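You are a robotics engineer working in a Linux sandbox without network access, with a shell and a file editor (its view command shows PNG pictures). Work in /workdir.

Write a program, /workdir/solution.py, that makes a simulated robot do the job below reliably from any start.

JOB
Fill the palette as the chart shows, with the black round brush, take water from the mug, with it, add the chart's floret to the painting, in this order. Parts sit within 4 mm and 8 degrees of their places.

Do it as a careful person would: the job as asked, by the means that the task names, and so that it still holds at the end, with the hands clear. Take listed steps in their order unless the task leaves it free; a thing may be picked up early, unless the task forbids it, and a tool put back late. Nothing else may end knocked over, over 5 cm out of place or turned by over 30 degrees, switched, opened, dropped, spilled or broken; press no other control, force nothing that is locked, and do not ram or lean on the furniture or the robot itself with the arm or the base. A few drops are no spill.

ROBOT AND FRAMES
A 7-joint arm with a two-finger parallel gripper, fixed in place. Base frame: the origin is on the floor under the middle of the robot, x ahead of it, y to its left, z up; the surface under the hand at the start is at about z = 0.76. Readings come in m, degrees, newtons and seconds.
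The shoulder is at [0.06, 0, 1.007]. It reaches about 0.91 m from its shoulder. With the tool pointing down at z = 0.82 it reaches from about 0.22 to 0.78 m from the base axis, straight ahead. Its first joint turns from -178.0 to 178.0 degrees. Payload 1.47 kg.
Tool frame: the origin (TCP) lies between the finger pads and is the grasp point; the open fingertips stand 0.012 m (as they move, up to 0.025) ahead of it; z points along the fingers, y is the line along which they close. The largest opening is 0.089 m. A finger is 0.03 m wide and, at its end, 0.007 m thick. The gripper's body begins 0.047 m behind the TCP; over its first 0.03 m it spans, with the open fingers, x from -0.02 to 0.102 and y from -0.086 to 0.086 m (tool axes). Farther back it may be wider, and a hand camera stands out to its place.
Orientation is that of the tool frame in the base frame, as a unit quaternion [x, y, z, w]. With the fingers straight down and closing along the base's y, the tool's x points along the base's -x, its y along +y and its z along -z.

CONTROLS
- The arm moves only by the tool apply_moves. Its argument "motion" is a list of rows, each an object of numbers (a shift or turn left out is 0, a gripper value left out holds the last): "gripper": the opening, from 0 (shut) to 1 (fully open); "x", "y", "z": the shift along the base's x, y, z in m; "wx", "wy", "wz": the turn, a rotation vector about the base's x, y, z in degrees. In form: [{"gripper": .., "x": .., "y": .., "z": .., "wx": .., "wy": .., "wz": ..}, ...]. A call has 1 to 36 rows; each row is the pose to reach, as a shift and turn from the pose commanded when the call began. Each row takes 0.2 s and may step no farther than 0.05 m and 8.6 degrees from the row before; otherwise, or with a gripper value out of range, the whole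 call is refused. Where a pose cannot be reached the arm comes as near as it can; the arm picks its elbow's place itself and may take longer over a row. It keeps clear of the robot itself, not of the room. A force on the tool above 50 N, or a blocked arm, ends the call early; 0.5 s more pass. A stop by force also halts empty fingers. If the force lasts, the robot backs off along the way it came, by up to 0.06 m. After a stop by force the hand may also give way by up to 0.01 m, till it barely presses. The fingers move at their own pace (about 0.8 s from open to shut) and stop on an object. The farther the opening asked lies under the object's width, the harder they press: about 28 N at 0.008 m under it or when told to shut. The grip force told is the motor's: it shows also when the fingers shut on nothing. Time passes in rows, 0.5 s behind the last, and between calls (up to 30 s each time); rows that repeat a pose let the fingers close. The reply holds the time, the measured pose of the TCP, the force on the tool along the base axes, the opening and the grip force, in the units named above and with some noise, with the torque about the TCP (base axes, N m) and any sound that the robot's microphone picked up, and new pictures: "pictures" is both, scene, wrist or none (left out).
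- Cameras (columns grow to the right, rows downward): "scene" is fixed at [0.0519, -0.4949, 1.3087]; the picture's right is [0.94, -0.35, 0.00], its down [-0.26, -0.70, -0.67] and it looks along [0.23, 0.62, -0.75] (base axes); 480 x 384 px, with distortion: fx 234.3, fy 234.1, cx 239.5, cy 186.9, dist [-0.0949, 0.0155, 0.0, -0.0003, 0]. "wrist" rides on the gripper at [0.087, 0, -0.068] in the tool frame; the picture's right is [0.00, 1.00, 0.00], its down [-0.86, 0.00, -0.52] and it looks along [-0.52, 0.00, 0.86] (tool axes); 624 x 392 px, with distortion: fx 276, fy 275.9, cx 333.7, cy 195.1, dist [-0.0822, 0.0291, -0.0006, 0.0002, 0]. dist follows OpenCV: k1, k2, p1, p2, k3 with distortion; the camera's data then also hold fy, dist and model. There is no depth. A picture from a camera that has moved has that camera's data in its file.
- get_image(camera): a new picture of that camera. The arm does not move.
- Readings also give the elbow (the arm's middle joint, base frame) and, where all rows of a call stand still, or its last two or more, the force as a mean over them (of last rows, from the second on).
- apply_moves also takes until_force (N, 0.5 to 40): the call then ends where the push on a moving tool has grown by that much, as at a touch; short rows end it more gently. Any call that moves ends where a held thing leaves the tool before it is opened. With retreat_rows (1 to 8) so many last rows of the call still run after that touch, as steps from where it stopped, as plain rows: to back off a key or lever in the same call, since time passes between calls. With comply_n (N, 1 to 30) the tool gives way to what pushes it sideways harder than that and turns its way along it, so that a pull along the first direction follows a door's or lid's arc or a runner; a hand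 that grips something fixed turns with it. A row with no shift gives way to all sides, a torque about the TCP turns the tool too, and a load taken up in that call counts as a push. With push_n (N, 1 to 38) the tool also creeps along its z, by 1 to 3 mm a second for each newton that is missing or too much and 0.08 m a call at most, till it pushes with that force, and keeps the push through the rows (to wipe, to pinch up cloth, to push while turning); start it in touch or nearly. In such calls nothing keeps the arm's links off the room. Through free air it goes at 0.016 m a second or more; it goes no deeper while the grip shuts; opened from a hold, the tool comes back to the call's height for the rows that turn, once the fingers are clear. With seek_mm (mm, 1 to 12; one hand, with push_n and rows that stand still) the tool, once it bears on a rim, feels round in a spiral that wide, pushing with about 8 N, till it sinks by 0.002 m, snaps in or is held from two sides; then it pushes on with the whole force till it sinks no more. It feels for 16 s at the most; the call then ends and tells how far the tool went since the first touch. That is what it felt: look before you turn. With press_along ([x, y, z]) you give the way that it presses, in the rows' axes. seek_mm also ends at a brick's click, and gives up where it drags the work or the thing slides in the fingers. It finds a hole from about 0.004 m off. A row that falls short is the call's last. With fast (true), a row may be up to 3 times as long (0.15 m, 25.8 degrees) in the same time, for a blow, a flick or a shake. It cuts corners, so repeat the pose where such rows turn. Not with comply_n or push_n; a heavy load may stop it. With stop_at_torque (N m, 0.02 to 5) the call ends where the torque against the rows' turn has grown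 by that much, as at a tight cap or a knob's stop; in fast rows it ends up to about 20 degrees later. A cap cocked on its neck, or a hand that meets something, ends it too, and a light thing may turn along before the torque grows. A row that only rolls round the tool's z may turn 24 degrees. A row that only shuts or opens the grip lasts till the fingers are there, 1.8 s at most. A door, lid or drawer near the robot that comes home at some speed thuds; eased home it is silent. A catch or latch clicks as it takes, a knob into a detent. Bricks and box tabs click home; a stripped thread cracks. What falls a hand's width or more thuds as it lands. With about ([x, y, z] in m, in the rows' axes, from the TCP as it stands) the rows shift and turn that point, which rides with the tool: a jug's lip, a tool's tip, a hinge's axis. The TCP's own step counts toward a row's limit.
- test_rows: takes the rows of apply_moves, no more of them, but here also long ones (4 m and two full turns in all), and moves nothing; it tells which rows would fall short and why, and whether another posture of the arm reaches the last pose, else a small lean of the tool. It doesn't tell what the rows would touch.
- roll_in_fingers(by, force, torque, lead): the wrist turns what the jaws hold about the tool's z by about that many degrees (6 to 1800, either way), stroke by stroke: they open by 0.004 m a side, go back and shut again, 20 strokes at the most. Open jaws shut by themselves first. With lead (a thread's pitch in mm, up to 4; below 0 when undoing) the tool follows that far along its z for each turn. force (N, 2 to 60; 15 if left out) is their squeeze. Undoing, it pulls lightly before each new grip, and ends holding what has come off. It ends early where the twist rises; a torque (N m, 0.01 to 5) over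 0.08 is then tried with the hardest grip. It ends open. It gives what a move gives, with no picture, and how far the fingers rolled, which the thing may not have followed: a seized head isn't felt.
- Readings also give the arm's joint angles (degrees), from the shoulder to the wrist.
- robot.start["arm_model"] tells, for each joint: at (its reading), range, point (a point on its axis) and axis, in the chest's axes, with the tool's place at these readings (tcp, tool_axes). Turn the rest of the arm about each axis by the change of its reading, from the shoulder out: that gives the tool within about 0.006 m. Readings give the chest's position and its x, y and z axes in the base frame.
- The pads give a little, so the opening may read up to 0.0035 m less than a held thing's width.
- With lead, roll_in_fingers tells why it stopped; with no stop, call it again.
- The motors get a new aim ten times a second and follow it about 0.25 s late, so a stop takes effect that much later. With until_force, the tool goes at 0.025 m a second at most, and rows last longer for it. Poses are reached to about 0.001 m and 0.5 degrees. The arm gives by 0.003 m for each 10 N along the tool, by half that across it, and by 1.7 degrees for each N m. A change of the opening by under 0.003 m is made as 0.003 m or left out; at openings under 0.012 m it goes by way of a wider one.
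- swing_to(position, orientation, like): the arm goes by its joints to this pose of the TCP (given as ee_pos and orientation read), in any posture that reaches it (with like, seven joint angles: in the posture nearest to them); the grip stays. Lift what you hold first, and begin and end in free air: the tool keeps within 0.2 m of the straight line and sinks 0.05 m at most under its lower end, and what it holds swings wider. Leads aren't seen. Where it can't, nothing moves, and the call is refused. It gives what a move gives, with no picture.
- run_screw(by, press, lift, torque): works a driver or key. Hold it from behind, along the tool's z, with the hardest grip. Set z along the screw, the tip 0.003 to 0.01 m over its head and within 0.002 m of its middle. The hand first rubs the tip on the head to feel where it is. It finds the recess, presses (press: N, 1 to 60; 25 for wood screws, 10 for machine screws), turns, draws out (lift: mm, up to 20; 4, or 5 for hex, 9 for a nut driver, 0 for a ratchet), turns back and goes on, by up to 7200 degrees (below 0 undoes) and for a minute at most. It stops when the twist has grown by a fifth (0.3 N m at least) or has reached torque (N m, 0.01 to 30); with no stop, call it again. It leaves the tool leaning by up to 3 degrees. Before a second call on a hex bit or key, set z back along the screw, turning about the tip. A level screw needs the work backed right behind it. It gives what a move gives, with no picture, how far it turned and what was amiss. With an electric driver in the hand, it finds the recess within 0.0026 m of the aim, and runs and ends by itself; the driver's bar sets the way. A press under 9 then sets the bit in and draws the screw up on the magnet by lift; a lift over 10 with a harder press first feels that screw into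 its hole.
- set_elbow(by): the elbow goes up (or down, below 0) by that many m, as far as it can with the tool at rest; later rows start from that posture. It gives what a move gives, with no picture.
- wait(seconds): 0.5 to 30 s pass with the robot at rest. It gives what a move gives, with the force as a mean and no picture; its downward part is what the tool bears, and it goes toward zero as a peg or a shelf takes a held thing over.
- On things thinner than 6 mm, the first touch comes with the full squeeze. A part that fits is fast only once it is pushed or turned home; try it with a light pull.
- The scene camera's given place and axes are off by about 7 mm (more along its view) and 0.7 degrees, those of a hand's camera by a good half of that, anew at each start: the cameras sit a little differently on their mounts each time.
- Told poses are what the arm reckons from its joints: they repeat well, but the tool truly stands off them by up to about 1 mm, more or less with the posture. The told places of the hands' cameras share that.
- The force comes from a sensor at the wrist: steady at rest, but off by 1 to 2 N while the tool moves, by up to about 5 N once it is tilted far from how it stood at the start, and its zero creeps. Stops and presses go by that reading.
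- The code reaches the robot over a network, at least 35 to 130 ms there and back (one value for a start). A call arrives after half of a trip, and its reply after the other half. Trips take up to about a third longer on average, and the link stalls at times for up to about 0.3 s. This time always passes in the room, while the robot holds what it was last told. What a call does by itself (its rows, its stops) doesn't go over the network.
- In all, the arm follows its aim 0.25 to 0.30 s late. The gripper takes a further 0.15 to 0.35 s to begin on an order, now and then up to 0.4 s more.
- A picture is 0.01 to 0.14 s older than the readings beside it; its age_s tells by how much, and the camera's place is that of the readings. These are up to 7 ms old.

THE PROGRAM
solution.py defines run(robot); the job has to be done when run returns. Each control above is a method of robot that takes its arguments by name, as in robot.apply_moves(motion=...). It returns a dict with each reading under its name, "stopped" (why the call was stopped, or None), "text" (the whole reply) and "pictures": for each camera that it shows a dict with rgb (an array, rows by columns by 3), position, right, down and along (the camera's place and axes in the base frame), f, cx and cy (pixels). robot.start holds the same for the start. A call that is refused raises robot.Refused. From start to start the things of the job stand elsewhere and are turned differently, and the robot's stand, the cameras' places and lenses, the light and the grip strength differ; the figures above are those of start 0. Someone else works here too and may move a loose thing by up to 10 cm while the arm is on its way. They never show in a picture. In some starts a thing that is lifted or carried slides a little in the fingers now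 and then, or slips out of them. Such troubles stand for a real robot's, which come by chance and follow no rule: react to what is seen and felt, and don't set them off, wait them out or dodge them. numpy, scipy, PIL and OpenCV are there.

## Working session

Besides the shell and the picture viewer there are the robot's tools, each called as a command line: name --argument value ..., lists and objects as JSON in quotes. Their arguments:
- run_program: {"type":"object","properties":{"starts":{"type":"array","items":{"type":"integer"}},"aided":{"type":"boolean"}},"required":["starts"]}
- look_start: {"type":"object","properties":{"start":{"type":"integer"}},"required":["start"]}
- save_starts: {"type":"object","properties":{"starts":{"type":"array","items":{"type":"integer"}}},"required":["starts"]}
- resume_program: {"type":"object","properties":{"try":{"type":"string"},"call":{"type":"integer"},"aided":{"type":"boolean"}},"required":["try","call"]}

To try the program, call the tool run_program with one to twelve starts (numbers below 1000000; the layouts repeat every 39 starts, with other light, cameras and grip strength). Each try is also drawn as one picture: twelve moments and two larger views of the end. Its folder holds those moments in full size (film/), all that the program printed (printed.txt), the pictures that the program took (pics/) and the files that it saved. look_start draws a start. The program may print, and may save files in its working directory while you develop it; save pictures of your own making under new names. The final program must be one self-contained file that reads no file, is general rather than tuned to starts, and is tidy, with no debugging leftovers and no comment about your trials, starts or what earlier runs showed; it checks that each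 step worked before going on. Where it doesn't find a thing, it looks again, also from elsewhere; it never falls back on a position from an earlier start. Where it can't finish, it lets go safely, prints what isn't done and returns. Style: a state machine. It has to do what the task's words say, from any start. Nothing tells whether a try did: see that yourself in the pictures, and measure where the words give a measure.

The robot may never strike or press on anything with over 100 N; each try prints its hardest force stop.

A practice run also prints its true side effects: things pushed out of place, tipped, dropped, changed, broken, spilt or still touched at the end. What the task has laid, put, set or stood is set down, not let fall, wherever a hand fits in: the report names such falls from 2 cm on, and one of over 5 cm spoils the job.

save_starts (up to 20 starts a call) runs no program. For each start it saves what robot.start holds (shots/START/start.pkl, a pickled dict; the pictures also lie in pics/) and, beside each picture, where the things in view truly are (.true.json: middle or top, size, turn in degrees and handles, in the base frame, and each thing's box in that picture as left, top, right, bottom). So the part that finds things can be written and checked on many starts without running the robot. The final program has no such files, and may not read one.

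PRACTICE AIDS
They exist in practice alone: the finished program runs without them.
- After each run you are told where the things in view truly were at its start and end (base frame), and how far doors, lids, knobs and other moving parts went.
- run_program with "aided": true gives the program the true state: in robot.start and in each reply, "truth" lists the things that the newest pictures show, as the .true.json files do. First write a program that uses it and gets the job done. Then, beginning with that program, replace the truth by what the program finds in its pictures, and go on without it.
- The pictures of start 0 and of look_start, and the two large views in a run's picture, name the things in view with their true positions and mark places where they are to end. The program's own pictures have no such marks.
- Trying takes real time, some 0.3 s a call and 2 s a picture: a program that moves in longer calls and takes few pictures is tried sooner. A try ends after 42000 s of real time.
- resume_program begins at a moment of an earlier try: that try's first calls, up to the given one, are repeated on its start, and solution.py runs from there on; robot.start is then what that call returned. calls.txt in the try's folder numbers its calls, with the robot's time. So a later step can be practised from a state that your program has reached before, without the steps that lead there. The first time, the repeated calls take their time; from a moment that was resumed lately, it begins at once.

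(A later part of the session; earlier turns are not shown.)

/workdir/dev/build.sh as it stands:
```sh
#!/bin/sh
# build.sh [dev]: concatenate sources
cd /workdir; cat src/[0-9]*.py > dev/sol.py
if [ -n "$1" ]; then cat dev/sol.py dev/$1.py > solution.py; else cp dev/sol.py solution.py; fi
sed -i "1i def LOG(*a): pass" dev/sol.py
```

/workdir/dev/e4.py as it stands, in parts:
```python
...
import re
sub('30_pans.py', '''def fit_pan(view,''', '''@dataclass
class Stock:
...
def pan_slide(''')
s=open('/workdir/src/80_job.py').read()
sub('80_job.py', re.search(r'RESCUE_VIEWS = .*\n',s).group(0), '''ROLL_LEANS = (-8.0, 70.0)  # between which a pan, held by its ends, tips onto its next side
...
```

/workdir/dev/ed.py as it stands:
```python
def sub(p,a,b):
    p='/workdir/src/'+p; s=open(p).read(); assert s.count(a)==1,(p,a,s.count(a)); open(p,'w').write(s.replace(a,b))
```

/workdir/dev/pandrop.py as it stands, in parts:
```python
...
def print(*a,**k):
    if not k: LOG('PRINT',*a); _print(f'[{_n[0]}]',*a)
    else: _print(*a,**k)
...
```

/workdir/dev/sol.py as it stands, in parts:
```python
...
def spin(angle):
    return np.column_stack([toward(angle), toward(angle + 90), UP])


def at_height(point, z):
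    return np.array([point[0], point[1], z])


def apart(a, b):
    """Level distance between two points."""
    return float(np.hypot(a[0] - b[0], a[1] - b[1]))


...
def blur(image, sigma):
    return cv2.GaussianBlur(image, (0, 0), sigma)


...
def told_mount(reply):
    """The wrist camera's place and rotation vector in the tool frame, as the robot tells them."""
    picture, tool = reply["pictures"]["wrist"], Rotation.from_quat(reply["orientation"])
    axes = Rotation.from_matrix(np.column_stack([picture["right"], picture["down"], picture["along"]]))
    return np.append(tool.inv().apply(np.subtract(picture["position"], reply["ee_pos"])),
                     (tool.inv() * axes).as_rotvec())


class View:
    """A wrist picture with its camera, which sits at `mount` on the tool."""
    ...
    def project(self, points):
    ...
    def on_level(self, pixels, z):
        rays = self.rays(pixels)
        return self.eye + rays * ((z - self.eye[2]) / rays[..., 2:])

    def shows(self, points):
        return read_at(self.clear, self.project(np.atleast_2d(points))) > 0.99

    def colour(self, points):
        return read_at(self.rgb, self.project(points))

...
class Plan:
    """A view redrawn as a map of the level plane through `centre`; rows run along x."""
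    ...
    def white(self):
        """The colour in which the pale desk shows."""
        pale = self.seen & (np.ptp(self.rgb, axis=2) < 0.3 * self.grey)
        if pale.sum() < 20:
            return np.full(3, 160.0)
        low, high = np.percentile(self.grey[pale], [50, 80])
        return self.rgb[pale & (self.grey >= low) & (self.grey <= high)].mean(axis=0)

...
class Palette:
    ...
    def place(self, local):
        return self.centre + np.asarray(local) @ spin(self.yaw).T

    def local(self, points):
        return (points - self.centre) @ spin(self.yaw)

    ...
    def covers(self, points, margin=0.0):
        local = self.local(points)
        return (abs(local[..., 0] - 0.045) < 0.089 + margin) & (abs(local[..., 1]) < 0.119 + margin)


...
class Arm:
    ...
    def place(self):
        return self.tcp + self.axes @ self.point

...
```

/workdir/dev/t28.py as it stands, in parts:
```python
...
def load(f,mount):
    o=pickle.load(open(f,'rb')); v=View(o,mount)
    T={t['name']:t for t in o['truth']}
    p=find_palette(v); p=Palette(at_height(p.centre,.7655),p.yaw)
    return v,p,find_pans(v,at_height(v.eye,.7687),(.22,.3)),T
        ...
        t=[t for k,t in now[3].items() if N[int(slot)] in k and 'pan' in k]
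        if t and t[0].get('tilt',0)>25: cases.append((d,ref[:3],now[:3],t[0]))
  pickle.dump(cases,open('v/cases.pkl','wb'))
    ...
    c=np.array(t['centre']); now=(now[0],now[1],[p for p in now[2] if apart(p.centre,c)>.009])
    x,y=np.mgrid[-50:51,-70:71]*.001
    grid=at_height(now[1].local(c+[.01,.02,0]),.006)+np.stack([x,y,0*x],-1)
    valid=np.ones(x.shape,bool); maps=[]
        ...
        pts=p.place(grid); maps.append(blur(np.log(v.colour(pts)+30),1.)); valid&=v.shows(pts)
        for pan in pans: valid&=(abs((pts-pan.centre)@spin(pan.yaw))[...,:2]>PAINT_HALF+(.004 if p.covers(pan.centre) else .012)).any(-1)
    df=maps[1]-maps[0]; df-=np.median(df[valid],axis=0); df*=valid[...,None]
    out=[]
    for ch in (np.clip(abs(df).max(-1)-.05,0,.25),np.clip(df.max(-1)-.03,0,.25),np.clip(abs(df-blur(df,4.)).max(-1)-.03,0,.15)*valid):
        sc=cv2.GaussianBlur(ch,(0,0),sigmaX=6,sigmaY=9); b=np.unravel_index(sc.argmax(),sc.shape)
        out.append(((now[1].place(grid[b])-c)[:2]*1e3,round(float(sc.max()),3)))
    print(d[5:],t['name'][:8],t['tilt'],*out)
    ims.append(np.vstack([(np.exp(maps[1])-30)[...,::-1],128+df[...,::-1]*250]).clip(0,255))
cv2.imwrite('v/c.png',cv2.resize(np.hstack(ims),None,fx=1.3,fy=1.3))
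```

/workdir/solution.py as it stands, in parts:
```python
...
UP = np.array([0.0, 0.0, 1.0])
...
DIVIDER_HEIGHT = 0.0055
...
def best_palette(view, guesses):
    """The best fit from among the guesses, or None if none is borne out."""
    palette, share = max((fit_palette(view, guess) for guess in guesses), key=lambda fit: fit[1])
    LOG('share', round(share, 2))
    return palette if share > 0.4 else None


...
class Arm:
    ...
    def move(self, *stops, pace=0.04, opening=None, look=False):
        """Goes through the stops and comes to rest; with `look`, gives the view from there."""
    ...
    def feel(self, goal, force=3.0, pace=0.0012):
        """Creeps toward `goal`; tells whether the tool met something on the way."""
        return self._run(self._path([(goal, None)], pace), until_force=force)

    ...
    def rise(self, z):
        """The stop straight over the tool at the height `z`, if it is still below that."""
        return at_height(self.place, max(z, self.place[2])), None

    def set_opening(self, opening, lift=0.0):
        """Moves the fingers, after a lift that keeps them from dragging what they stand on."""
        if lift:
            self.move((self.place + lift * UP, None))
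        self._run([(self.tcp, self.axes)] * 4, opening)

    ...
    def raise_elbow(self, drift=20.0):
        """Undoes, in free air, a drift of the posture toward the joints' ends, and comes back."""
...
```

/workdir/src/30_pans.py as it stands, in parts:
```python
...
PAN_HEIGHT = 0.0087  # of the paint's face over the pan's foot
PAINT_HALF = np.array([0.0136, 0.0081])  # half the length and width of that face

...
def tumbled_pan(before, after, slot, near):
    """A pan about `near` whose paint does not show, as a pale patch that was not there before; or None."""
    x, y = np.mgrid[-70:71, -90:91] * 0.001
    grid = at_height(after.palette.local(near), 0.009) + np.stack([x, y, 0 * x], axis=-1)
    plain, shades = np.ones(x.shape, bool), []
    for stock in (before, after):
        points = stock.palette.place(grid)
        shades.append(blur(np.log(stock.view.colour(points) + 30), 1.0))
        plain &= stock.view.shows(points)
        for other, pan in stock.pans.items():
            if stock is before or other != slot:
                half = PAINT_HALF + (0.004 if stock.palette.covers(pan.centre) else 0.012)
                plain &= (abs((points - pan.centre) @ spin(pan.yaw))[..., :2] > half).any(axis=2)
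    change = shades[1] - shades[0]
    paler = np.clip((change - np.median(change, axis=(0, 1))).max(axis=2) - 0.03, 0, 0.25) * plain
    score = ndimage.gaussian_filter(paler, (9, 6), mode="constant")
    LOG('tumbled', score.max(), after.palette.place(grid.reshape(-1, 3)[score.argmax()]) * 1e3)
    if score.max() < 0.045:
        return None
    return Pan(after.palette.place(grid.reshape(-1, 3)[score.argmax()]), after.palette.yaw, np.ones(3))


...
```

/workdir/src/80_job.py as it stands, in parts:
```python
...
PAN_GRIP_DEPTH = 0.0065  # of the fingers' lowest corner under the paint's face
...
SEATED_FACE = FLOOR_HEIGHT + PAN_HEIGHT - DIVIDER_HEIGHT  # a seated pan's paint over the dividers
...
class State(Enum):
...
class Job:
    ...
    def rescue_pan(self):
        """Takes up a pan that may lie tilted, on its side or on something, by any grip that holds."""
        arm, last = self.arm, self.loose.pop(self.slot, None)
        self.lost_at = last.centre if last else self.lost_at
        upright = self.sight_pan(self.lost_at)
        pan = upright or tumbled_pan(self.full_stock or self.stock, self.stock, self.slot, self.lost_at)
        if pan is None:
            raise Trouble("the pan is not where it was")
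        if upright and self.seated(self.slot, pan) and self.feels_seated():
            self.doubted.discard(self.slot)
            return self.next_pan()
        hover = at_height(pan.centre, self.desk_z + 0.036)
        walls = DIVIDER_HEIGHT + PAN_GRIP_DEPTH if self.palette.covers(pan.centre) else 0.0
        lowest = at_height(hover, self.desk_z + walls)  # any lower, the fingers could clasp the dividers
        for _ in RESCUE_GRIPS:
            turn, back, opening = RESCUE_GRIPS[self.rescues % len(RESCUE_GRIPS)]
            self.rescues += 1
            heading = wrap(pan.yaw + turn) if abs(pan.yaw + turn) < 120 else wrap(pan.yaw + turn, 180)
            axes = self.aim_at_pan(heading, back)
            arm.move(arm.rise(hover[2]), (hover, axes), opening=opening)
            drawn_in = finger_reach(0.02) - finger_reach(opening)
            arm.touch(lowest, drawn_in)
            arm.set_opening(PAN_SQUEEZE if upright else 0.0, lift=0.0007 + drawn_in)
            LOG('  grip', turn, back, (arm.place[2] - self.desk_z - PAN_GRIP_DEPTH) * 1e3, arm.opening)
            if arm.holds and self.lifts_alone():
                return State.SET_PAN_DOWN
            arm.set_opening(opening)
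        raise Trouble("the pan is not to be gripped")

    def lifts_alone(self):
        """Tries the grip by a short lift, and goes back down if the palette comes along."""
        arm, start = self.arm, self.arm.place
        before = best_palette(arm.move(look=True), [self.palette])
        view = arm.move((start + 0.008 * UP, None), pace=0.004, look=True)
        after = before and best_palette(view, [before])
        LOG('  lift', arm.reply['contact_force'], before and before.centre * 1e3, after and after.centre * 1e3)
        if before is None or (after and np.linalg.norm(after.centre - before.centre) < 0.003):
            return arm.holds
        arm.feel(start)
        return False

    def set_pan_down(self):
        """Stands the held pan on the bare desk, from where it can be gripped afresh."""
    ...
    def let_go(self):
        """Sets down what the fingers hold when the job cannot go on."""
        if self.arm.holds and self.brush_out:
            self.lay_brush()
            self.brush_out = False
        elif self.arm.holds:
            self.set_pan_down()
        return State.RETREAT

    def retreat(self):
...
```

```bash
cd /workdir; python3 - <<'E'
import re,glob,numpy as np
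out=[]
for d in sorted(glob.glob('runs/03[012]_start*')):
    F={int(l.split()[0]):np.array(eval(re.findall(r'\[[^\]]*\]',l)[1])) for l in open(d+'/calls.log')}
    for n,rest in re.findall(r'\[\d+,(\d+)\]   lift \[[^\]]*\](.*)',open(d+'/log.txt').read()):
        n=int(n); out.append((round(float(F[n][2]-F[n-5][2]),1),d[5:],n))
out.sort(); print([o[0] for o in out]); print(out[:5])
E
rm v/cases.pkl; python3 - <<'E'
s=open('/workdir/dev/t28.py').read()
s=s.replace("03[01]_","03[012]_").replace(">25: cases",">45: cases").replace("[-50:51,-70:71]","[-70:71,-90:91]").replace(",.006)+np",",.009)+np").replace("c+[.01,.02,0]","c+[.01,-.02*np.sign(ref[1].centre[1]-c[1]),0]")
a=s.index("        for pan in pans: valid&="); b=s.index("    print(d[5:]")
s=s[:a]+'''        for pan in pans:
            if v is now[0]: valid&=(abs((pts-pan.centre)@spin(pan.yaw))[...,:2]>PAINT_HALF+.004).any(-1)
    desk=~now[1].covers(pts)
    maps[0][desk]=ndimage.grey_closing(maps[0],(55,55,1))[desk]
    df=maps[1]-maps[0]; df-=np.median(df,axis=(0,1)); df*=valid[...,None]
    ch=np.clip(df.max(-1)-.03,0,.25)
    sc=ndimage.gaussian_filter(ch,(9,6),mode='constant'); b=np.unravel_index(sc.argmax(),sc.shape)
    out=[(now[1].place(grid[b])-c)[:2]*1e3,round(float(sc.max()),3),round(float(sc[np.linalg.norm((pts-c)[...,:2],axis=2)>.028].max()),3)]
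'''+s[b:]
open('/workdir/dev/t28.py','w').write(s)
E
python3 dev/t28.py 2>&1 | grep -v WARN
```

```text
[-1.3, -1.2, -0.8, -0.7, -0.6, -0.6, -0.6, -0.4, -0.4, -0.4, -0.4, -0.4, -0.3, -0.3, -0.3, -0.3, -0.3, -0.3, -0.3, -0.2, -0.2, -0.2, -0.2, -0.2, -0.2, -0.2, -0.2, -0.1, -0.1, -0.1, -0.1, -0.1, 0.0, 0.0, 0.0, 0.0, 0.0, 0.0, 0.1, 0.1, 0.1, 0.1, 0.2, 0.2, 0.3, 0.3, 0.4, 0.4]
[(-1.3, '031_start1', 176), (-1.2, '030_start1', 50), (-0.8, '032_start108', 54), (-0.7, '032_start1', 60), (-0.6, '031_start5', 79)]
030_start108 lemon ye 90 [3.5 1.9] 0.128 0.046
030_start5 lemon ye 87 [4.5 1.7] 0.116 0.029
031_start1 scarlet  150 [ 7.1 -0.8] 0.109 0.02
031_start108 yellow o 90 [ 9.1 -3.5] 0.099 0.071
031_start12 lemon ye 90 [-41.   46.1] 0.081 0.081
031_start5 yellow o 180 [4.3 1.2] 0.07 0.033
032_start108 lemon ye 90 [-10.4 -17.8] 0.036 0.029
032_start12 lemon ye 180 [-1.7  0.8] 0.18 0.045
032_start12 rose pai 180 [2.8 0.7] 0.182 0.018
032_start12 ultramar 180 [-1.5 -0.4] 0.113 0.062
032_start12 sap gree 180 [ 1.  -3.9] 0.079 0.069
032_start5 orange p 180 [ 2.6 -1.2] 0.181 0.021
032_start5 violet p 151 [ 9.6 -1.6] 0.115 0.047
```

```bash
cd /workdir && cat > dev/t29.py <<'E'
import pickle,cv2,numpy as np
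from sol import *
np.set_printoptions(suppress=True,precision=0)
cases=pickle.load(open('v/cases.pkl','rb'))
for d,ref,now,t in cases:
    c=np.array(t['centre']); now=(now[0],now[1],[p for p in now[2] if apart(p.centre,c)>.009])
    x,y=np.mgrid[-70:71,-90:91]*.001
    grid=at_height(now[1].local(c+[.01,-.02*np.sign(ref[1].centre[1]-c[1]),0]),.009)+np.stack([x,y,0*x],-1)
    out=[]
    for mode in range(3):
        valid=np.ones(x.shape,bool); maps=[]
        for v,p,pans in (ref,now):
            pts=p.place(grid); m=blur(np.log(v.colour(pts)+30),1.); valid&=v.shows(pts)
            g=v.on_level(v.project(pts),p.centre[2])
            for pan in pans:
                off=(abs((g-pan.centre)@spin(pan.yaw))[...,:2]-PAINT_HALF).max(-1)
                if mode==0: valid&=off>(.004 if p.covers(pan.centre) or v is now[0] else .012)
                elif v is now[0] or p.covers(pan.centre): valid&=off>.004
                else:
                    w=np.log(Plan(v,pan.centre,.05,.002).white()+30)
                    m[off<(.012,.02)[mode-1]]=np.maximum(m,w)[off<(.012,.02)[mode-1]]
            maps.append(m)
        df=maps[1]-maps[0]; df-=np.median(df,axis=(0,1)); df*=valid[...,None]
        ch=np.clip(df.max(-1)-.03,0,.25)
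        sc=ndimage.gaussian_filter(ch,(9,6),mode='constant'); b=np.unravel_index(sc.argmax(),sc.shape)
        out+=['|',(now[1].place(grid[b])-c)[:2]*1e3,round(float(sc.max()),3),round(float(sc[np.linalg.norm((pts-c)[...,:2],axis=2)>.028].max()),3)]
    print(d[5:],t['name'][:6],t['tilt'],*out)
E
python3 dev/t29.py
```

```text
030_start108 lemon  90 | [3. 2.] 0.122 0.027 | [3. 2.] 0.124 0.028 | [3. 2.] 0.124 0.029
030_start5 lemon  87 | [5. 2.] 0.113 0.022 | [5. 2.] 0.113 0.044 | [5. 2.] 0.114 0.046
031_start1 scarle 150 | [ 7. -2.] 0.116 0.029 | [ 7. -2.] 0.116 0.038 | [ 7. -2.] 0.116 0.035
031_start108 yellow 90 | [ 9. -4.] 0.098 0.069 | [ 9. -4.] 0.098 0.069 | [ 9. -4.] 0.099 0.07
031_start12 lemon  90 | [2. 0.] 0.099 0.016 | [2. 0.] 0.102 0.052 | [2. 0.] 0.103 0.054
031_start5 yellow 180 | [5. 3.] 0.066 0.058 | [4. 3.] 0.079 0.064 | [6. 2.] 0.05 0.032
032_start108 lemon  90 | [ 4. -1.] 0.078 0.012 | [ 4. -1.] 0.083 0.015 | [ 3. -1.] 0.08 0.018
032_start12 lemon  180 | [-2.  1.] 0.171 0.029 | [-2.  1.] 0.173 0.051 | [-2.  1.] 0.174 0.052
032_start12 rose p 180 | [3. 1.] 0.18 0.056 | [3. 1.] 0.181 0.061 | [3. 1.] 0.181 0.017
032_start12 ultram 180 | [-1. -0.] 0.109 0.063 | [-1. -0.] 0.111 0.067 | [-1. -0.] 0.112 0.069
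032_start12 sap gr 180 | [ 1. -4.] 0.077 0.068 | [ 12. -51.] 0.102 0.102 | [  8. -56.] 0.088 0.088
032_start5 orange 180 | [ 3. -1.] 0.177 0.021 | [ 3. -1.] 0.178 0.022 | [ 3. -1.] 0.179 0.018
032_start5 violet 151 | [10. -2.] 0.113 0.069 | [10. -2.] 0.113 0.072 | [10. -2.] 0.114 0.027
```

```bash
cd /workdir && python3 - <<'E'
import pickle,glob
for g in sorted(glob.glob('runs/032_start1/01[456]*.pkl')):
    o=pickle.load(open(g,'rb')); print(o['ee_pos'],o['joint angles'])
m=pickle.load(open('shots/0/start.pkl','rb'))['arm_model']
print(str(m)[:60]); import re; print(re.findall(r"'range': (\[[^\]]*\])",str(m)))
E
tail -7 runs/032_start1/calls.log
cat > dev/e5.py <<'E'
from ed import sub
sub('30_pans.py', '''        plain &= stock.view.shows(points)
        for other, pan in stock.pans.items():
            if stock is before or other != slot:
                half = PAINT_HALF + (0.004 if stock.palette.covers(pan.centre) else 0.012)
                plain &= (abs((points - pan.centre) @ spin(pan.yaw))[..., :2] > half).any(axis=2)
''', '''        plain &= stock.view.shows(points)
        ground = stock.view.on_level(stock.view.project(points), stock.palette.centre[2])
        for other, pan in stock.pans.items():
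            if stock is before or other != slot:
                half = PAINT_HALF + (0.004 if stock is after or stock.palette.covers(pan.centre) else 0.013)
                plain &= (abs((ground - pan.centre) @ spin(pan.yaw))[..., :2] > half).any(axis=2)
''')
sub('30_pans.py', '''PAINT_HALF = np''', '''PAN_SIZE = np.array([0.030, 0.019, 0.009])
PAINT_HALF = np''')
sub('80_job.py', '''        """Tries the grip by a short lift, and goes back down if the palette comes along."""
        arm, start = self.arm, self.arm.place
        before = best_palette(arm.move(look=True), [self.palette])
        view = arm.move((start + 0.008 * UP, None), pace=0.004, look=True)
        after = before and best_palette(view, [before])
''', '''        """Tries the grip by a short lift, and goes back down if the palette comes along.

        With the palette out of view, the opening has to tell that there is only a pan in the fingers.
        """
        arm, start = self.arm, self.arm.place
        before = best_palette(arm.move(look=True), [self.palette])
        if before is None:
            return abs(PAN_SIZE - arm.opening).min() < 0.0009
        after = best_palette(arm.move((start + 0.008 * UP, None), pace=0.004, look=True), [before])
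''')
sub('80_job.py', '''        if before is None or (after and np.linalg.norm(after.centre - before.centre) < 0.003):''',
 '''        if after and np.linalg.norm(after.centre - before.centre) < 0.003:''')
sub('80_job.py', '''        walls = DIVIDER_HEIGHT + PAN_GRIP_DEPTH if self.palette.covers(pan.centre) else 0.0
        lowest = at_height(hover, self.desk_z + walls)  # any lower, the fingers could clasp the dividers
''', '''        lowest = at_height(hover, self.desk_z)
        if self.palette.covers(pan.centre):  # the fingers must clasp neither dividers nor a hidden pan
            hides_one = upright and len(self.stock.pans) < len(self.tones)
            lowest[2] += PAN_GRIP_DEPTH + DIVIDER_HEIGHT + (SEATED_FACE + 0.001 if hides_one else 0.0)
''')
sub('80_job.py', '''            arm.move(arm.rise(hover[2]), (hover, axes), opening=opening)
''', '''            arm.move(arm.rise(hover[2]), (hover, axes), opening=opening)
            arm.raise_elbow(drift=30.0)
''')
sub('80_job.py', '''            self.set_pan_down()
        return State.RETREAT
''', '''            self.arm.feel(at_height(self.arm.place, self.desk_z - 0.002), pace=0.003)
            self.arm.set_opening(self.arm.opening + 0.008)
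        return State.RETREAT
''')
E
python3 dev/e5.py && sh dev/build.sh pandrop && python3 -m py_compile solution.py
```

```text
[0.5657, 0.1304, 0.8548] [-111.7, -13.9, 129.1, 141.4, 4.6, 0.5, 16.6]
[0.6103, 0.1313, 0.7933] [-163.5, -46.5, 174.3, 76.3, 6.0, 77.3, -175.8]
[0.6099, 0.1317, 0.7987] [-163.4, -46.0, 174.1, 76.2, 6.1, 78.0, -176.0]
{'at': [-39.4, -12.87, 2.58, 115.12, 0.57, 77.73, 142.99], '
['[[-175.0, 175.0]']
60 [609.9 131.7 798.7] [-1.1, 0.4, -1.0] 0.0217 False
61 [610.1 131.9 813.2] [0.1, 0.3, -1.4] 0.0217 False
62 [608.3 132.9 826.9] [-0.3, 0.2, -1.5] 0.0217 False
63 [608.1 133.3 841.5] [0.4, 0.3, -1.3] 0.0217 False
64 [606.6 134.4 855.1] [0.4, 0.2, -1.0] 0.0217 False
65 [606.  134.8 869.5] [0.1, 0.3, -1.3] 0.0217 False
66 [605.2 134.8 931.9] [0.2, 0.2, -1.5] 0.0217 False
```

run_program --starts '[108,1,5,12]' --aided true

```text
start 108: the program ran to its end; ended at 579 s after 258 calls; force stops 0; side effects: none; picture: runs/033_start108/film.png
truly, at the start (base frame, m): lemon yellow paint pan middle [0.512, 0.164, 0.764], turned -80.0 degrees; yellow ochre paint pan middle [0.523, -0.219, 0.764], turned -85.0 degrees; orange paint pan middle [0.473, -0.23, 0.764], turned -86.0 degrees; scarlet paint pan middle [0.602, 0.208, 0.764], turned -86.0 degrees; rose paint pan middle [0.524, -0.151, 0.764], turned -97.0 degrees; violet paint pan middle [0.594, 0.154, 0.764], turned -94.0 degrees; ultramarine paint pan middle [0.57, -0.223, 0.764], turned -87.0 degrees; turquoise paint pan middle [0.437, 0.207, 0.764], turned -95.0 degrees; sap green paint pan middle [0.578, -0.167, 0.764], turned -100.0 degrees; burnt sienna paint pan middle [0.451, 0.161, 0.764], turned -76.0 degrees; blue grey paint pan middle [0.526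, 0.2, 0.764], turned -89.0 degrees; lamp black paint pan middle [0.477, -0.18, 0.764], turned -97.0 degrees; black round brush middle [0.705, -0.056, 0.774], turned -57.0 degrees; marbled mug middle [0.722, -0.247, 0.812], turned -91.0 degrees; begun flower painting middle [0.749, -0.003, 0.769], its own corners [[0.678, 0.075, 0.769], [0.651, -0.041, 0.769], [0.821, -0.081, 0.769], [0.848, 0.035, 0.769]], 100% lying open; folding palette middle [0.524, 0.003, 0.766], turned -101.0 degrees
truly, at the end (base frame, m): lemon yellow paint pan middle [0.563, 0.095, 0.766], turned -102.0 degrees; yellow ochre paint pan middle [0.556, 0.057, 0.766], turned -102.0 degrees; orange paint pan middle [0.509, -0.126, 0.769], turned 18.0 degrees; scarlet paint pan middle [0.602, 0.208, 0.764], turned -86.0 degrees; rose paint pan middle [0.524, -0.151, 0.764], turned -97.0 degrees; violet paint pan middle [0.594, 0.154, 0.764], turned -94.0 degrees; ultramarine paint pan middle [0.57, -0.223, 0.764], turned -87.0 degrees; turquoise paint pan middle [0.437, 0.207, 0.764], turned -95.0 degrees; sap green paint pan middle [0.578, -0.167, 0.764], turned -100.0 degrees; burnt sienna paint pan middle [0.452, 0.163, 0.764], turned -76.0 degrees; blue grey paint pan middle [0.526, 0.2, 0.764], turned -89.0 degrees; lamp black paint pan middle [0.477, -0.18, 0.764], turned -97.0 degrees; black round brush middle [0.705, -0.056, 0.774], turned -58.0 degrees; marbled mug middle [0.722, -0.247, 0.812], turned -91.0 degrees; begun flower painting middle [0.749, -0.003, 0.769], its own corners [[0.678, 0.075, 0.769], [0.651, -0.041, 0.769], [0.821, -0.081, 0.769], [0.848, 0.035, 0.769]], 100% lying open; folding palette middle [0.525, 0.004, 0.766], turned -101.0 degrees
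truly, parts that move: palette lid turns from 0 (shut) to 180 (open) degrees: 180 at the start, 180 to 180 on the way, 180 at the end
[55] RESCUE_PAN: the pan is not where it was
[63] RESCUE_PAN: the pan is not where it was
[71] RESCUE_PAN: the pan is not where it was
[79] RESCUE_PAN: the pan is not where it was
[79] Not done: filling the palette, taking water from the mug, painting the floret.

start 1: the program ran to its end; ended at 424 s after 178 calls; force stops 0; side effects: none; picture: runs/033_start1/film.png
truly, at the start (base frame, m): lemon yellow paint pan middle [0.579, 0.175, 0.764], turned -90.0 degrees; yellow ochre paint pan middle [0.558, -0.224, 0.764], turned -112.0 degrees; orange paint pan middle [0.5, -0.247, 0.764], turned -119.0 degrees; scarlet paint pan middle [0.641, 0.211, 0.764], turned -95.0 degrees; rose paint pan middle [0.552, -0.165, 0.764], turned -89.0 degrees; violet paint pan middle [0.631, 0.171, 0.764], turned -89.0 degrees; ultramarine paint pan middle [0.619, -0.24, 0.764], turned -105.0 degrees; turquoise paint pan middle [0.478, 0.232, 0.764], turned -74.0 degrees; sap green paint pan middle [0.607, -0.16, 0.764], turned -92.0 degrees; burnt sienna paint pan middle [0.483, 0.181, 0.764], turned -95.0 degrees; blue grey paint pan middle [0.558, 0.218, 0.764], turned -99.0 degrees; lamp black paint pan middle [0.483, -0.163, 0.764], turned -84.0 degrees; black round brush middle [0.755, -0.056, 0.774], turned -57.0 degrees; marbled mug middle [0.765, -0.218, 0.812], turned -98.0 degrees; begun flower painting middle [0.799, -0.003, 0.769], its own corners [[0.728, 0.075, 0.769], [0.701, -0.041, 0.769], [0.871, -0.081, 0.769], [0.898, 0.035, 0.769]], 100% lying open; eraser middle [0.58, 0.27, 0.766], turned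 -20.0 degrees
truly, at the end (base frame, m): lemon yellow paint pan middle [0.609, 0.075, 0.766], turned -100.0 degrees; yellow ochre paint pan middle [0.569, -0.143, 0.769], turned -83.0 degrees; orange paint pan middle [0.5, -0.247, 0.764], turned -119.0 degrees; scarlet paint pan middle [0.641, 0.211, 0.764], turned -95.0 degrees; rose paint pan middle [0.552, -0.165, 0.764], turned -89.0 degrees; violet paint pan middle [0.631, 0.171, 0.764], turned -89.0 degrees; ultramarine paint pan middle [0.619, -0.24, 0.764], turned -105.0 degrees; turquoise paint pan middle [0.478, 0.232, 0.764], turned -74.0 degrees; sap green paint pan middle [0.607, -0.16, 0.764], turned -92.0 degrees; burnt sienna paint pan middle [0.483, 0.181, 0.764], turned -95.0 degrees; blue grey paint pan middle [0.558, 0.218, 0.764], turned -99.0 degrees; lamp black paint pan middle [0.483, -0.163, 0.764], turned -84.0 degrees; black round brush middle [0.756, -0.057, 0.774], turned -50.0 degrees; marbled mug middle [0.765, -0.218, 0.812], turned -98.0 degrees; begun flower painting middle [0.799, -0.003, 0.769], its own corners [[0.728, 0.075, 0.769], [0.701, -0.041, 0.769], [0.871, -0.081, 0.769], [0.898, 0.035, 0.769]], 100% lying open; folding palette middle [0.573, -0.016, 0.766], turned -100.0 degrees
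truly, parts that move: palette lid turns from 0 (shut) to 180 (open) degrees: 180 at the start, 180 to 180 on the way, 180 at the end
[15] RESCUE_PAN: the pan is not to be gripped
[37] RESCUE_PAN: the pan is not where it was
[45] RESCUE_PAN: the pan is not where it was
[53] RESCUE_PAN: the pan is not where it was
[61] RESCUE_PAN: the pan is not where it was
[61] Not done: filling the palette, taking water from the mug, painting the floret.

start 5: the program ran to its end; ended at 385 s after 176 calls; force stops 0; side effects: none; picture: runs/033_start5/film.png
truly, at the start (base frame, m): lemon yellow paint pan middle [0.505, 0.212, 0.764], turned -64.0 degrees; yellow ochre paint pan middle [0.523, -0.177, 0.764], turned -96.0 degrees; orange paint pan middle [0.438, -0.185, 0.764], turned -95.0 degrees; scarlet paint pan middle [0.563, 0.251, 0.764], turned -89.0 degrees; rose paint pan middle [0.513, -0.104, 0.764], turned -82.0 degrees; violet paint pan middle [0.571, 0.212, 0.764], turned -93.0 degrees; ultramarine paint pan middle [0.576, -0.164, 0.764], turned -92.0 degrees; turquoise paint pan middle [0.433, 0.285, 0.764], turned -88.0 degrees; sap green paint pan middle [0.566, -0.115, 0.764], turned -95.0 degrees; burnt sienna paint pan middle [0.455, 0.223, 0.764], turned -93.0 degrees; blue grey paint pan middle [0.491, 0.271, 0.764], turned -92.0 degrees; lamp black paint pan middle [0.426, -0.129, 0.764], turned -91.0 degrees; black round brush middle [0.705, -0.006, 0.774], turned -57.0 degrees; marbled mug middle [0.711, -0.168, 0.812], turned -93.0 degrees; begun flower painting middle [0.75, 0.047, 0.769], its own corners [[0.678, 0.125, 0.769], [0.651, 0.009, 0.769], [0.821, -0.031, 0.769], [0.848, 0.085, 0.769]], 100% lying open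; blotting cloth middle [0.538, -0.337, 0.763], its own corners [[0.446, -0.258, 0.763], [0.458, -0.425, 0.763], [0.625, -0.414, 0.766], [0.613, -0.248, 0.763]], 100% lying open
truly, at the end (base frame, m): lemon yellow paint pan middle [0.567, 0.155, 0.766], turned -100.0 degrees; yellow ochre paint pan middle [0.561, 0.117, 0.766], turned -100.0 degrees; orange paint pan middle [0.499, -0.07, 0.769], turned 65.0 degrees; scarlet paint pan middle [0.563, 0.251, 0.764], turned -89.0 degrees; rose paint pan middle [0.513, -0.104, 0.764], turned -82.0 degrees; violet paint pan middle [0.572, 0.212, 0.764], turned -93.0 degrees; ultramarine paint pan middle [0.576, -0.164, 0.764], turned -92.0 degrees; turquoise paint pan middle [0.433, 0.285, 0.764], turned -88.0 degrees; sap green paint pan middle [0.566, -0.115, 0.764], turned -95.0 degrees; burnt sienna paint pan middle [0.455, 0.223, 0.764], turned -93.0 degrees; blue grey paint pan middle [0.491, 0.271, 0.764], turned -92.0 degrees; lamp black paint pan middle [0.426, -0.129, 0.764], turned -91.0 degrees; black round brush middle [0.705, -0.006, 0.774], turned -60.0 degrees; marbled mug middle [0.711, -0.168, 0.812], turned -93.0 degrees; begun flower painting middle [0.749, 0.047, 0.769], its own corners [[0.678, 0.125, 0.769], [0.651, 0.009, 0.769], [0.821, -0.031, 0.769], [0.848, 0.085, 0.769]], 100% lying open; folding palette middle [0.532, 0.064, 0.766], turned -100.0 degrees
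truly, parts that move: palette lid turns from 0 (shut) to 180 (open) degrees: 180 at the start, 180 to 180 on the way, 180 at the end
[47] RESCUE_PAN: the pan is not where it was
[55] RESCUE_PAN: the pan is not where it was
[63] RESCUE_PAN: the pan is not where it was
[71] RESCUE_PAN: the pan is not where it was
[71] Not done: filling the palette, taking water from the mug, painting the floret.

start 12: the program ran to its end; ended at 611 s after 282 calls; force stops 0; side effects: none; picture: runs/033_start12/film.png
truly, at the start (base frame, m): lemon yellow paint pan middle [0.55, 0.226, 0.764], turned -81.0 degrees; yellow ochre paint pan middle [0.564, -0.167, 0.764], turned -88.0 degrees; orange paint pan middle [0.477, -0.18, 0.764], turned -63.0 degrees; scarlet paint pan middle [0.62, 0.271, 0.764], turned -94.0 degrees; rose paint pan middle [0.57, -0.123, 0.764], turned -89.0 degrees; violet paint pan middle [0.615, 0.233, 0.764], turned -102.0 degrees; ultramarine paint pan middle [0.641, -0.158, 0.764], turned -84.0 degrees; turquoise paint pan middle [0.491, 0.276, 0.764], turned -83.0 degrees; sap green paint pan middle [0.644, -0.115, 0.764], turned -95.0 degrees; burnt sienna paint pan middle [0.495, 0.208, 0.764], turned -92.0 degrees; blue grey paint pan middle [0.559, 0.265, 0.764], turned -92.0 degrees; lamp black paint pan middle [0.479, -0.125, 0.764], turned -112.0 degrees; black round brush middle [0.755, -0.006, 0.774], turned -57.0 degrees; marbled mug middle [0.791, -0.185, 0.812], turned -94.0 degrees; begun flower painting middle [0.799, 0.047, 0.769], its own corners [[0.728, 0.125, 0.769], [0.701, 0.01, 0.769], [0.871, -0.031, 0.769], [0.898, 0.085, 0.769]], 100% lying open; blotting cloth middle [0.588, -0.337, 0.763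], its own corners [[0.496, -0.258, 0.763], [0.509, -0.425, 0.763], [0.675, -0.414, 0.766], [0.663, -0.247, 0.763]], 100% lying open
truly, at the end (base frame, m): lemon yellow paint pan middle [0.622, 0.175, 0.766], turned -101.0 degrees; yellow ochre paint pan middle [0.613, 0.136, 0.766], turned -101.0 degrees; orange paint pan middle [0.606, 0.098, 0.766], turned -101.0 degrees; scarlet paint pan middle [0.6, 0.079, 0.769], turned -101.0 degrees; rose paint pan middle [0.57, -0.123, 0.764], turned -89.0 degrees; violet paint pan middle [0.615, 0.233, 0.764], turned -102.0 degrees; ultramarine paint pan middle [0.641, -0.158, 0.764], turned -84.0 degrees; turquoise paint pan middle [0.491, 0.276, 0.764], turned -83.0 degrees; sap green paint pan middle [0.644, -0.115, 0.764], turned -95.0 degrees; burnt sienna paint pan middle [0.495, 0.208, 0.764], turned -92.0 degrees; blue grey paint pan middle [0.559, 0.265, 0.764], turned -92.0 degrees; lamp black paint pan middle [0.479, -0.125, 0.764], turned -112.0 degrees; black round brush middle [0.755, -0.006, 0.774], turned -64.0 degrees; marbled mug middle [0.791, -0.185, 0.812], turned -94.0 degrees; begun flower painting middle [0.799, 0.047, 0.769], its own corners [[0.728, 0.125, 0.769], [0.701, 0.01, 0.769], [0.871, -0.031, 0.769], [0.898, 0.085, 0.769]], 100% lying open; folding palette middle [0.583, 0.084, 0.766], turned -101.0 degrees
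truly, parts that move: palette lid turns from 0 (shut) to 180 (open) degrees: 180 at the start, 180 to 180 on the way, 180 at the end
[56] RESCUE_PAN: the pan is not to be gripped
[60] RESCUE_PAN: a move fell short
[60] FIND_PANS: a move fell short
[60] FIND_PANS: a move fell short
[60] FIND_PANS: a move fell short
[65] RESCUE_PAN: a move fell short
[65] FIND_PANS: a move fell short
[65] RETREAT: a move fell short
[65] Not done: filling the palette, taking water from the mug, painting the floret.
```

```bash
cd /workdir; f(){ grep -vE "pans |held |MARK|seat|touch|fing|cal |share" $1 | sed -E 's/([0-9]\.[0-9]{3})[0-9]+/\1/g; s/array//g; s/  +/ /g' | cut -c1-130; }; f runs/033_start12/log.txt | grep -A40 "TESTDROP 3"; echo; f runs/033_start1/log.txt | grep -A22 "TESTDROP 0" | grep -v elbow; for s in 108 5; do f runs/033_start$s/log.txt | grep -E "TRUE|grip|right" | head -12; done; python3 - <<'E'
import pickle,glob
for g in sorted(glob.glob('runs/033_start12/06*.pkl')):
    o=pickle.load(open(g,'rb')); print(o['ee_pos'],o['joint angles'])
print(pickle.load(open('shots/0/start.pkl','rb'))['arm_model']['range'])
E
```

```text
[52,175] TESTDROP 3 8 [3, 4, 5, 6, 7, 8, 9]
[54,179] elbow [-1.3, -9.9, 32.4, 139.9, -27.2, 24.0, 54.9]
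[56,182] sight 3 1 (([595.58, 50.39, 772.93]), -10.160)
[56,182] TRUE [('scarlet p', [0.595, 0.048, 0.769], -100.0, 17)] [596.71 49.93 768.93]
[56,186] grip 0 0.008 11.754 0.013
[56,190] elbow [-65.2, 33.4, 73.6, 109.4, -15.5, 56.0, -67.6]
[56,194] grip 90 0.01 14.076 0.013
[56,199] grip -90 0.01 13.001 0.013
[56,204] grip 0 -0.004 11.976 0.013
[56,209] grip 0 0.018 9.949 0.013
[56,210] PRINT RESCUE_PAN: the pan is not to be gripped
[58,214] elbow [0.0, -8.4, 31.1, 138.6, -28.6, 24.3, 55.4]
[60,217] sight 3 1 (([598.34, 53.76, 772.93]), -10.325)
[60,217] TRUE [('scarlet p', [0.598, 0.052, 0.769], -101.0, 18)] [599.72 53.44 768.93]
[60,221] grip 0 0.008 11.640 0.013
[60,225] elbow [-65.1, 33.8, 73.8, 109.7, -15.8, 54.9, -67.3]
[60,229] grip 90 0.01 13.266 0.013
[60,232] PRINT RESCUE_PAN: a move fell short
[60,233] PRINT FIND_PANS: a move fell short
[60,234] PRINT FIND_PANS: a move fell short
[60,235] PRINT FIND_PANS: a move fell short
[60,237] elbow [54.8, 79.9, -102.2, 76.4, 63.3, 112.5, 109.5]
[61,241] elbow [113.3, 79.6, -113.3, 149.5, 84.8, 68.4, -42.2]
[62,245] elbow [38.9, -38.2, -24.7, 150.8, -36.9, 39.4, 38.6]
[64,250] elbow [-37.6, -30.2, 27.7, 156.6, 45.2, 25.8, -46.6]
[65,252] sight 3 1 (([603.62, 75.86, 772.93]), -10.340)
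[65,252] TRUE [('scarlet p', [0.604, 0.074, 0.769], -101.0, 17)] [605. 75.48 768.93]
[65,255] elbow [-21.9, 8.5, 31.8, 120.7, -19.4, 34.4, 33.8]
[65,259] grip 0 -0.004 11.689 0.013
[65,264] grip 0 0.018 11.006 0.013
[65,269] grip 0 0.008 11.739 0.013
[65,273] elbow [-61.7, 35.5, 73.6, 108.2, -17.8, 55.2, -63.8]
[65,277] grip 90 0.01 14.365 0.013
[65,280] PRINT RESCUE_PAN: a move fell short
[65,281] PRINT FIND_PANS: a move fell short
[65,282] PRINT RETREAT: a move fell short
[65,282] PRINT Not done: filling the palette, taking water from the mug, painting the floret.

[10,34] TESTDROP 0 2 [2, 3]
[15,45] sight 0 2 (([613.4 , 119.3 , 772.51]), -20.820)
[15,45] TRUE [] [614.05 120.63 768.51]
[15,52] grip 0 0.008 2.169 0.013
[15,57] grip 90 0.01 1.367 0.013
[15,65] grip -90 0.01 2.156 0.013
[15,73] grip 0 -0.004 2.189 0.013
[15,78] grip 0 0.018 1.613 0.013
[15,79] PRINT RESCUE_PAN: the pan is not to be gripped
[19,86] sight 0 1 (([537.79, 161.76, 772.51]), -21.346)
[19,86] TRUE [] [538.53 163.72 768.51]
[19,93] grip 0 0.008 1.160 0.018
[21,95] lift [-0.3, 0.4, -0.5] [572.02 -20.19 765.15] [572.15 -20.01 765.26]
[29,127] TESTDROP 1 3 [3, 4, 5, 6, 7, 8, 9]
[17,47] TRUE [('lemon yel', [0.546, 0.127, 0.77], -100.0, 56)] [546.05 129.14 768.68]
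[17,51] grip 0 0.008 4.742 0.019
[19,62] grip 90 0.01 11.954 0.03
[22,75] right 0.03 [ 0.25 -0.23 5.14] [419.17 33.91 759.98]
[23,87] right 0.03 [0.6 0.18 5.27] [419.17 33.91 759.98]
[24,99] right 0.030 [ 0.04 -0.03 5.3 ] [419.17 33.91 759.98]
[37,145] TRUE [('yellow oc', [0.532, -0.081, 0.77], -105.0, 0)] [533.95 -82.91 768.68]
[37,152] grip 0 0.008 6.717 0.018
[55,197] TRUE [('orange pa', [0.509, -0.126, 0.769], 18.0, 90)] [523.67 -64.3 768.73]
[63,217] TRUE [('orange pa', [0.509, -0.126, 0.769], 18.0, 90)] [523.67 -64.3 768.73]
[71,237] TRUE [('orange pa', [0.509, -0.126, 0.769], 18.0, 90)] [523.67 -64.3 768.73]
[79,257] TRUE [('orange pa', [0.509, -0.126, 0.769], 18.0, 90)] [523.67 -64.3 768.73]
[14,38] TRUE [] [541.63 190.47 768.58]
[14,45] grip 0 0.008 3.347 0.018
[28,80] TRUE [('yellow oc', [0.542, -0.003, 0.773], -103.0, 14)] [544.29 -4.49 768.73]
[28,84] grip 0 0.008 6.215 0.019
[47,124] TRUE [('orange pa', [0.499, -0.07, 0.769], 65.0, 90)] [514.41 -10.26 768.73]
[55,141] TRUE [('orange pa', [0.499, -0.07, 0.769], 65.0, 90)] [514.41 -10.26 768.73]
[63,158] TRUE [('orange pa', [0.499, -0.07, 0.769], 65.0, 90)] [514.41 -10.26 768.73]
[71,175] TRUE [('orange pa', [0.499, -0.07, 0.769], 65.0, 90)] [514.41 -10.26 768.73]
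[0.5561, 0.0518, 0.8594] [5.7, 4.7, -5.0, 144.3, -38.8, 0.3, 39.8]
[0.4761, 0.0681, 0.9457] [113.3, 79.6, -113.3, 149.6, 84.8, 68.4, -42.2]
[0.4565, 0.0715, 1.011] [114.9, 78.8, -125.8, 146.3, 72.9, 74.8, -39.2]
[0.501, 0.2587, 0.9452] [42.8, -3.9, -8.9, 134.2, -38.3, 28.7, 64.3]
[0.4593, -0.079, 0.9464] [29.3, -37.4, -47.3, 156.7, -43.6, 25.2, 17.0]
[0.561, 0.075, 0.8596] [-117.0, -9.2, 129.2, 144.9, 12.7, -0.9, 1.7]
[[-175.0, 175.0], [-116.0, 118.0], [-175.0, 175.0], [-3.0, 181.0], [-175.0, 175.0], [-95.0, 178.0], [-175.0, 175.0]]
```

```bash
cd /workdir && grep -h -m1 tumbled runs/033_start{108,1,5}/log.txt; cat > dev/t30.py <<'E'
import pickle,glob,sys,re,cv2,numpy as np
import sol
T={108:[0.509,-0.126,0.769],1:[0.569,-0.143,0.769],5:[0.499,-0.07,0.769]}
rows=[]
for s,p in T.items():
    n=int(re.findall(r'\[(\d+),\d+\] TESTDROP',open(f'runs/033_start{s}/log.txt').read())[-1])
    ims=[]
    for k in (7,n+1,n+3,n+8):
        o=pickle.load(open(glob.glob(f'runs/033_start{s}/{k:03d}_*.pkl')[0],'rb'))
        v=sol.View(o,sol.told_mount(o)); u=v.project(np.array(p))
        ims.append(cv2.resize(cv2.getRectSubPix(v.rgb.astype(np.uint8),(90,70),tuple(map(float,u)))[::-1,::-1,::-1],None,fx=2.5,fy=2.5,interpolation=cv2.INTER_CUBIC))
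    rows.append(np.hstack(ims))
cv2.imwrite('v/c.png',np.vstack(rows))
E
python3 dev/t30.py
```

```text
[17,47] tumbled 0.13976692 [547.07 123.85 774.48]
[37,144] tumbled 0.020281285 [595.49 -85.83 774.17]
[47,124] tumbled 0.037566323 [556.54 -42.81 774.53]
```

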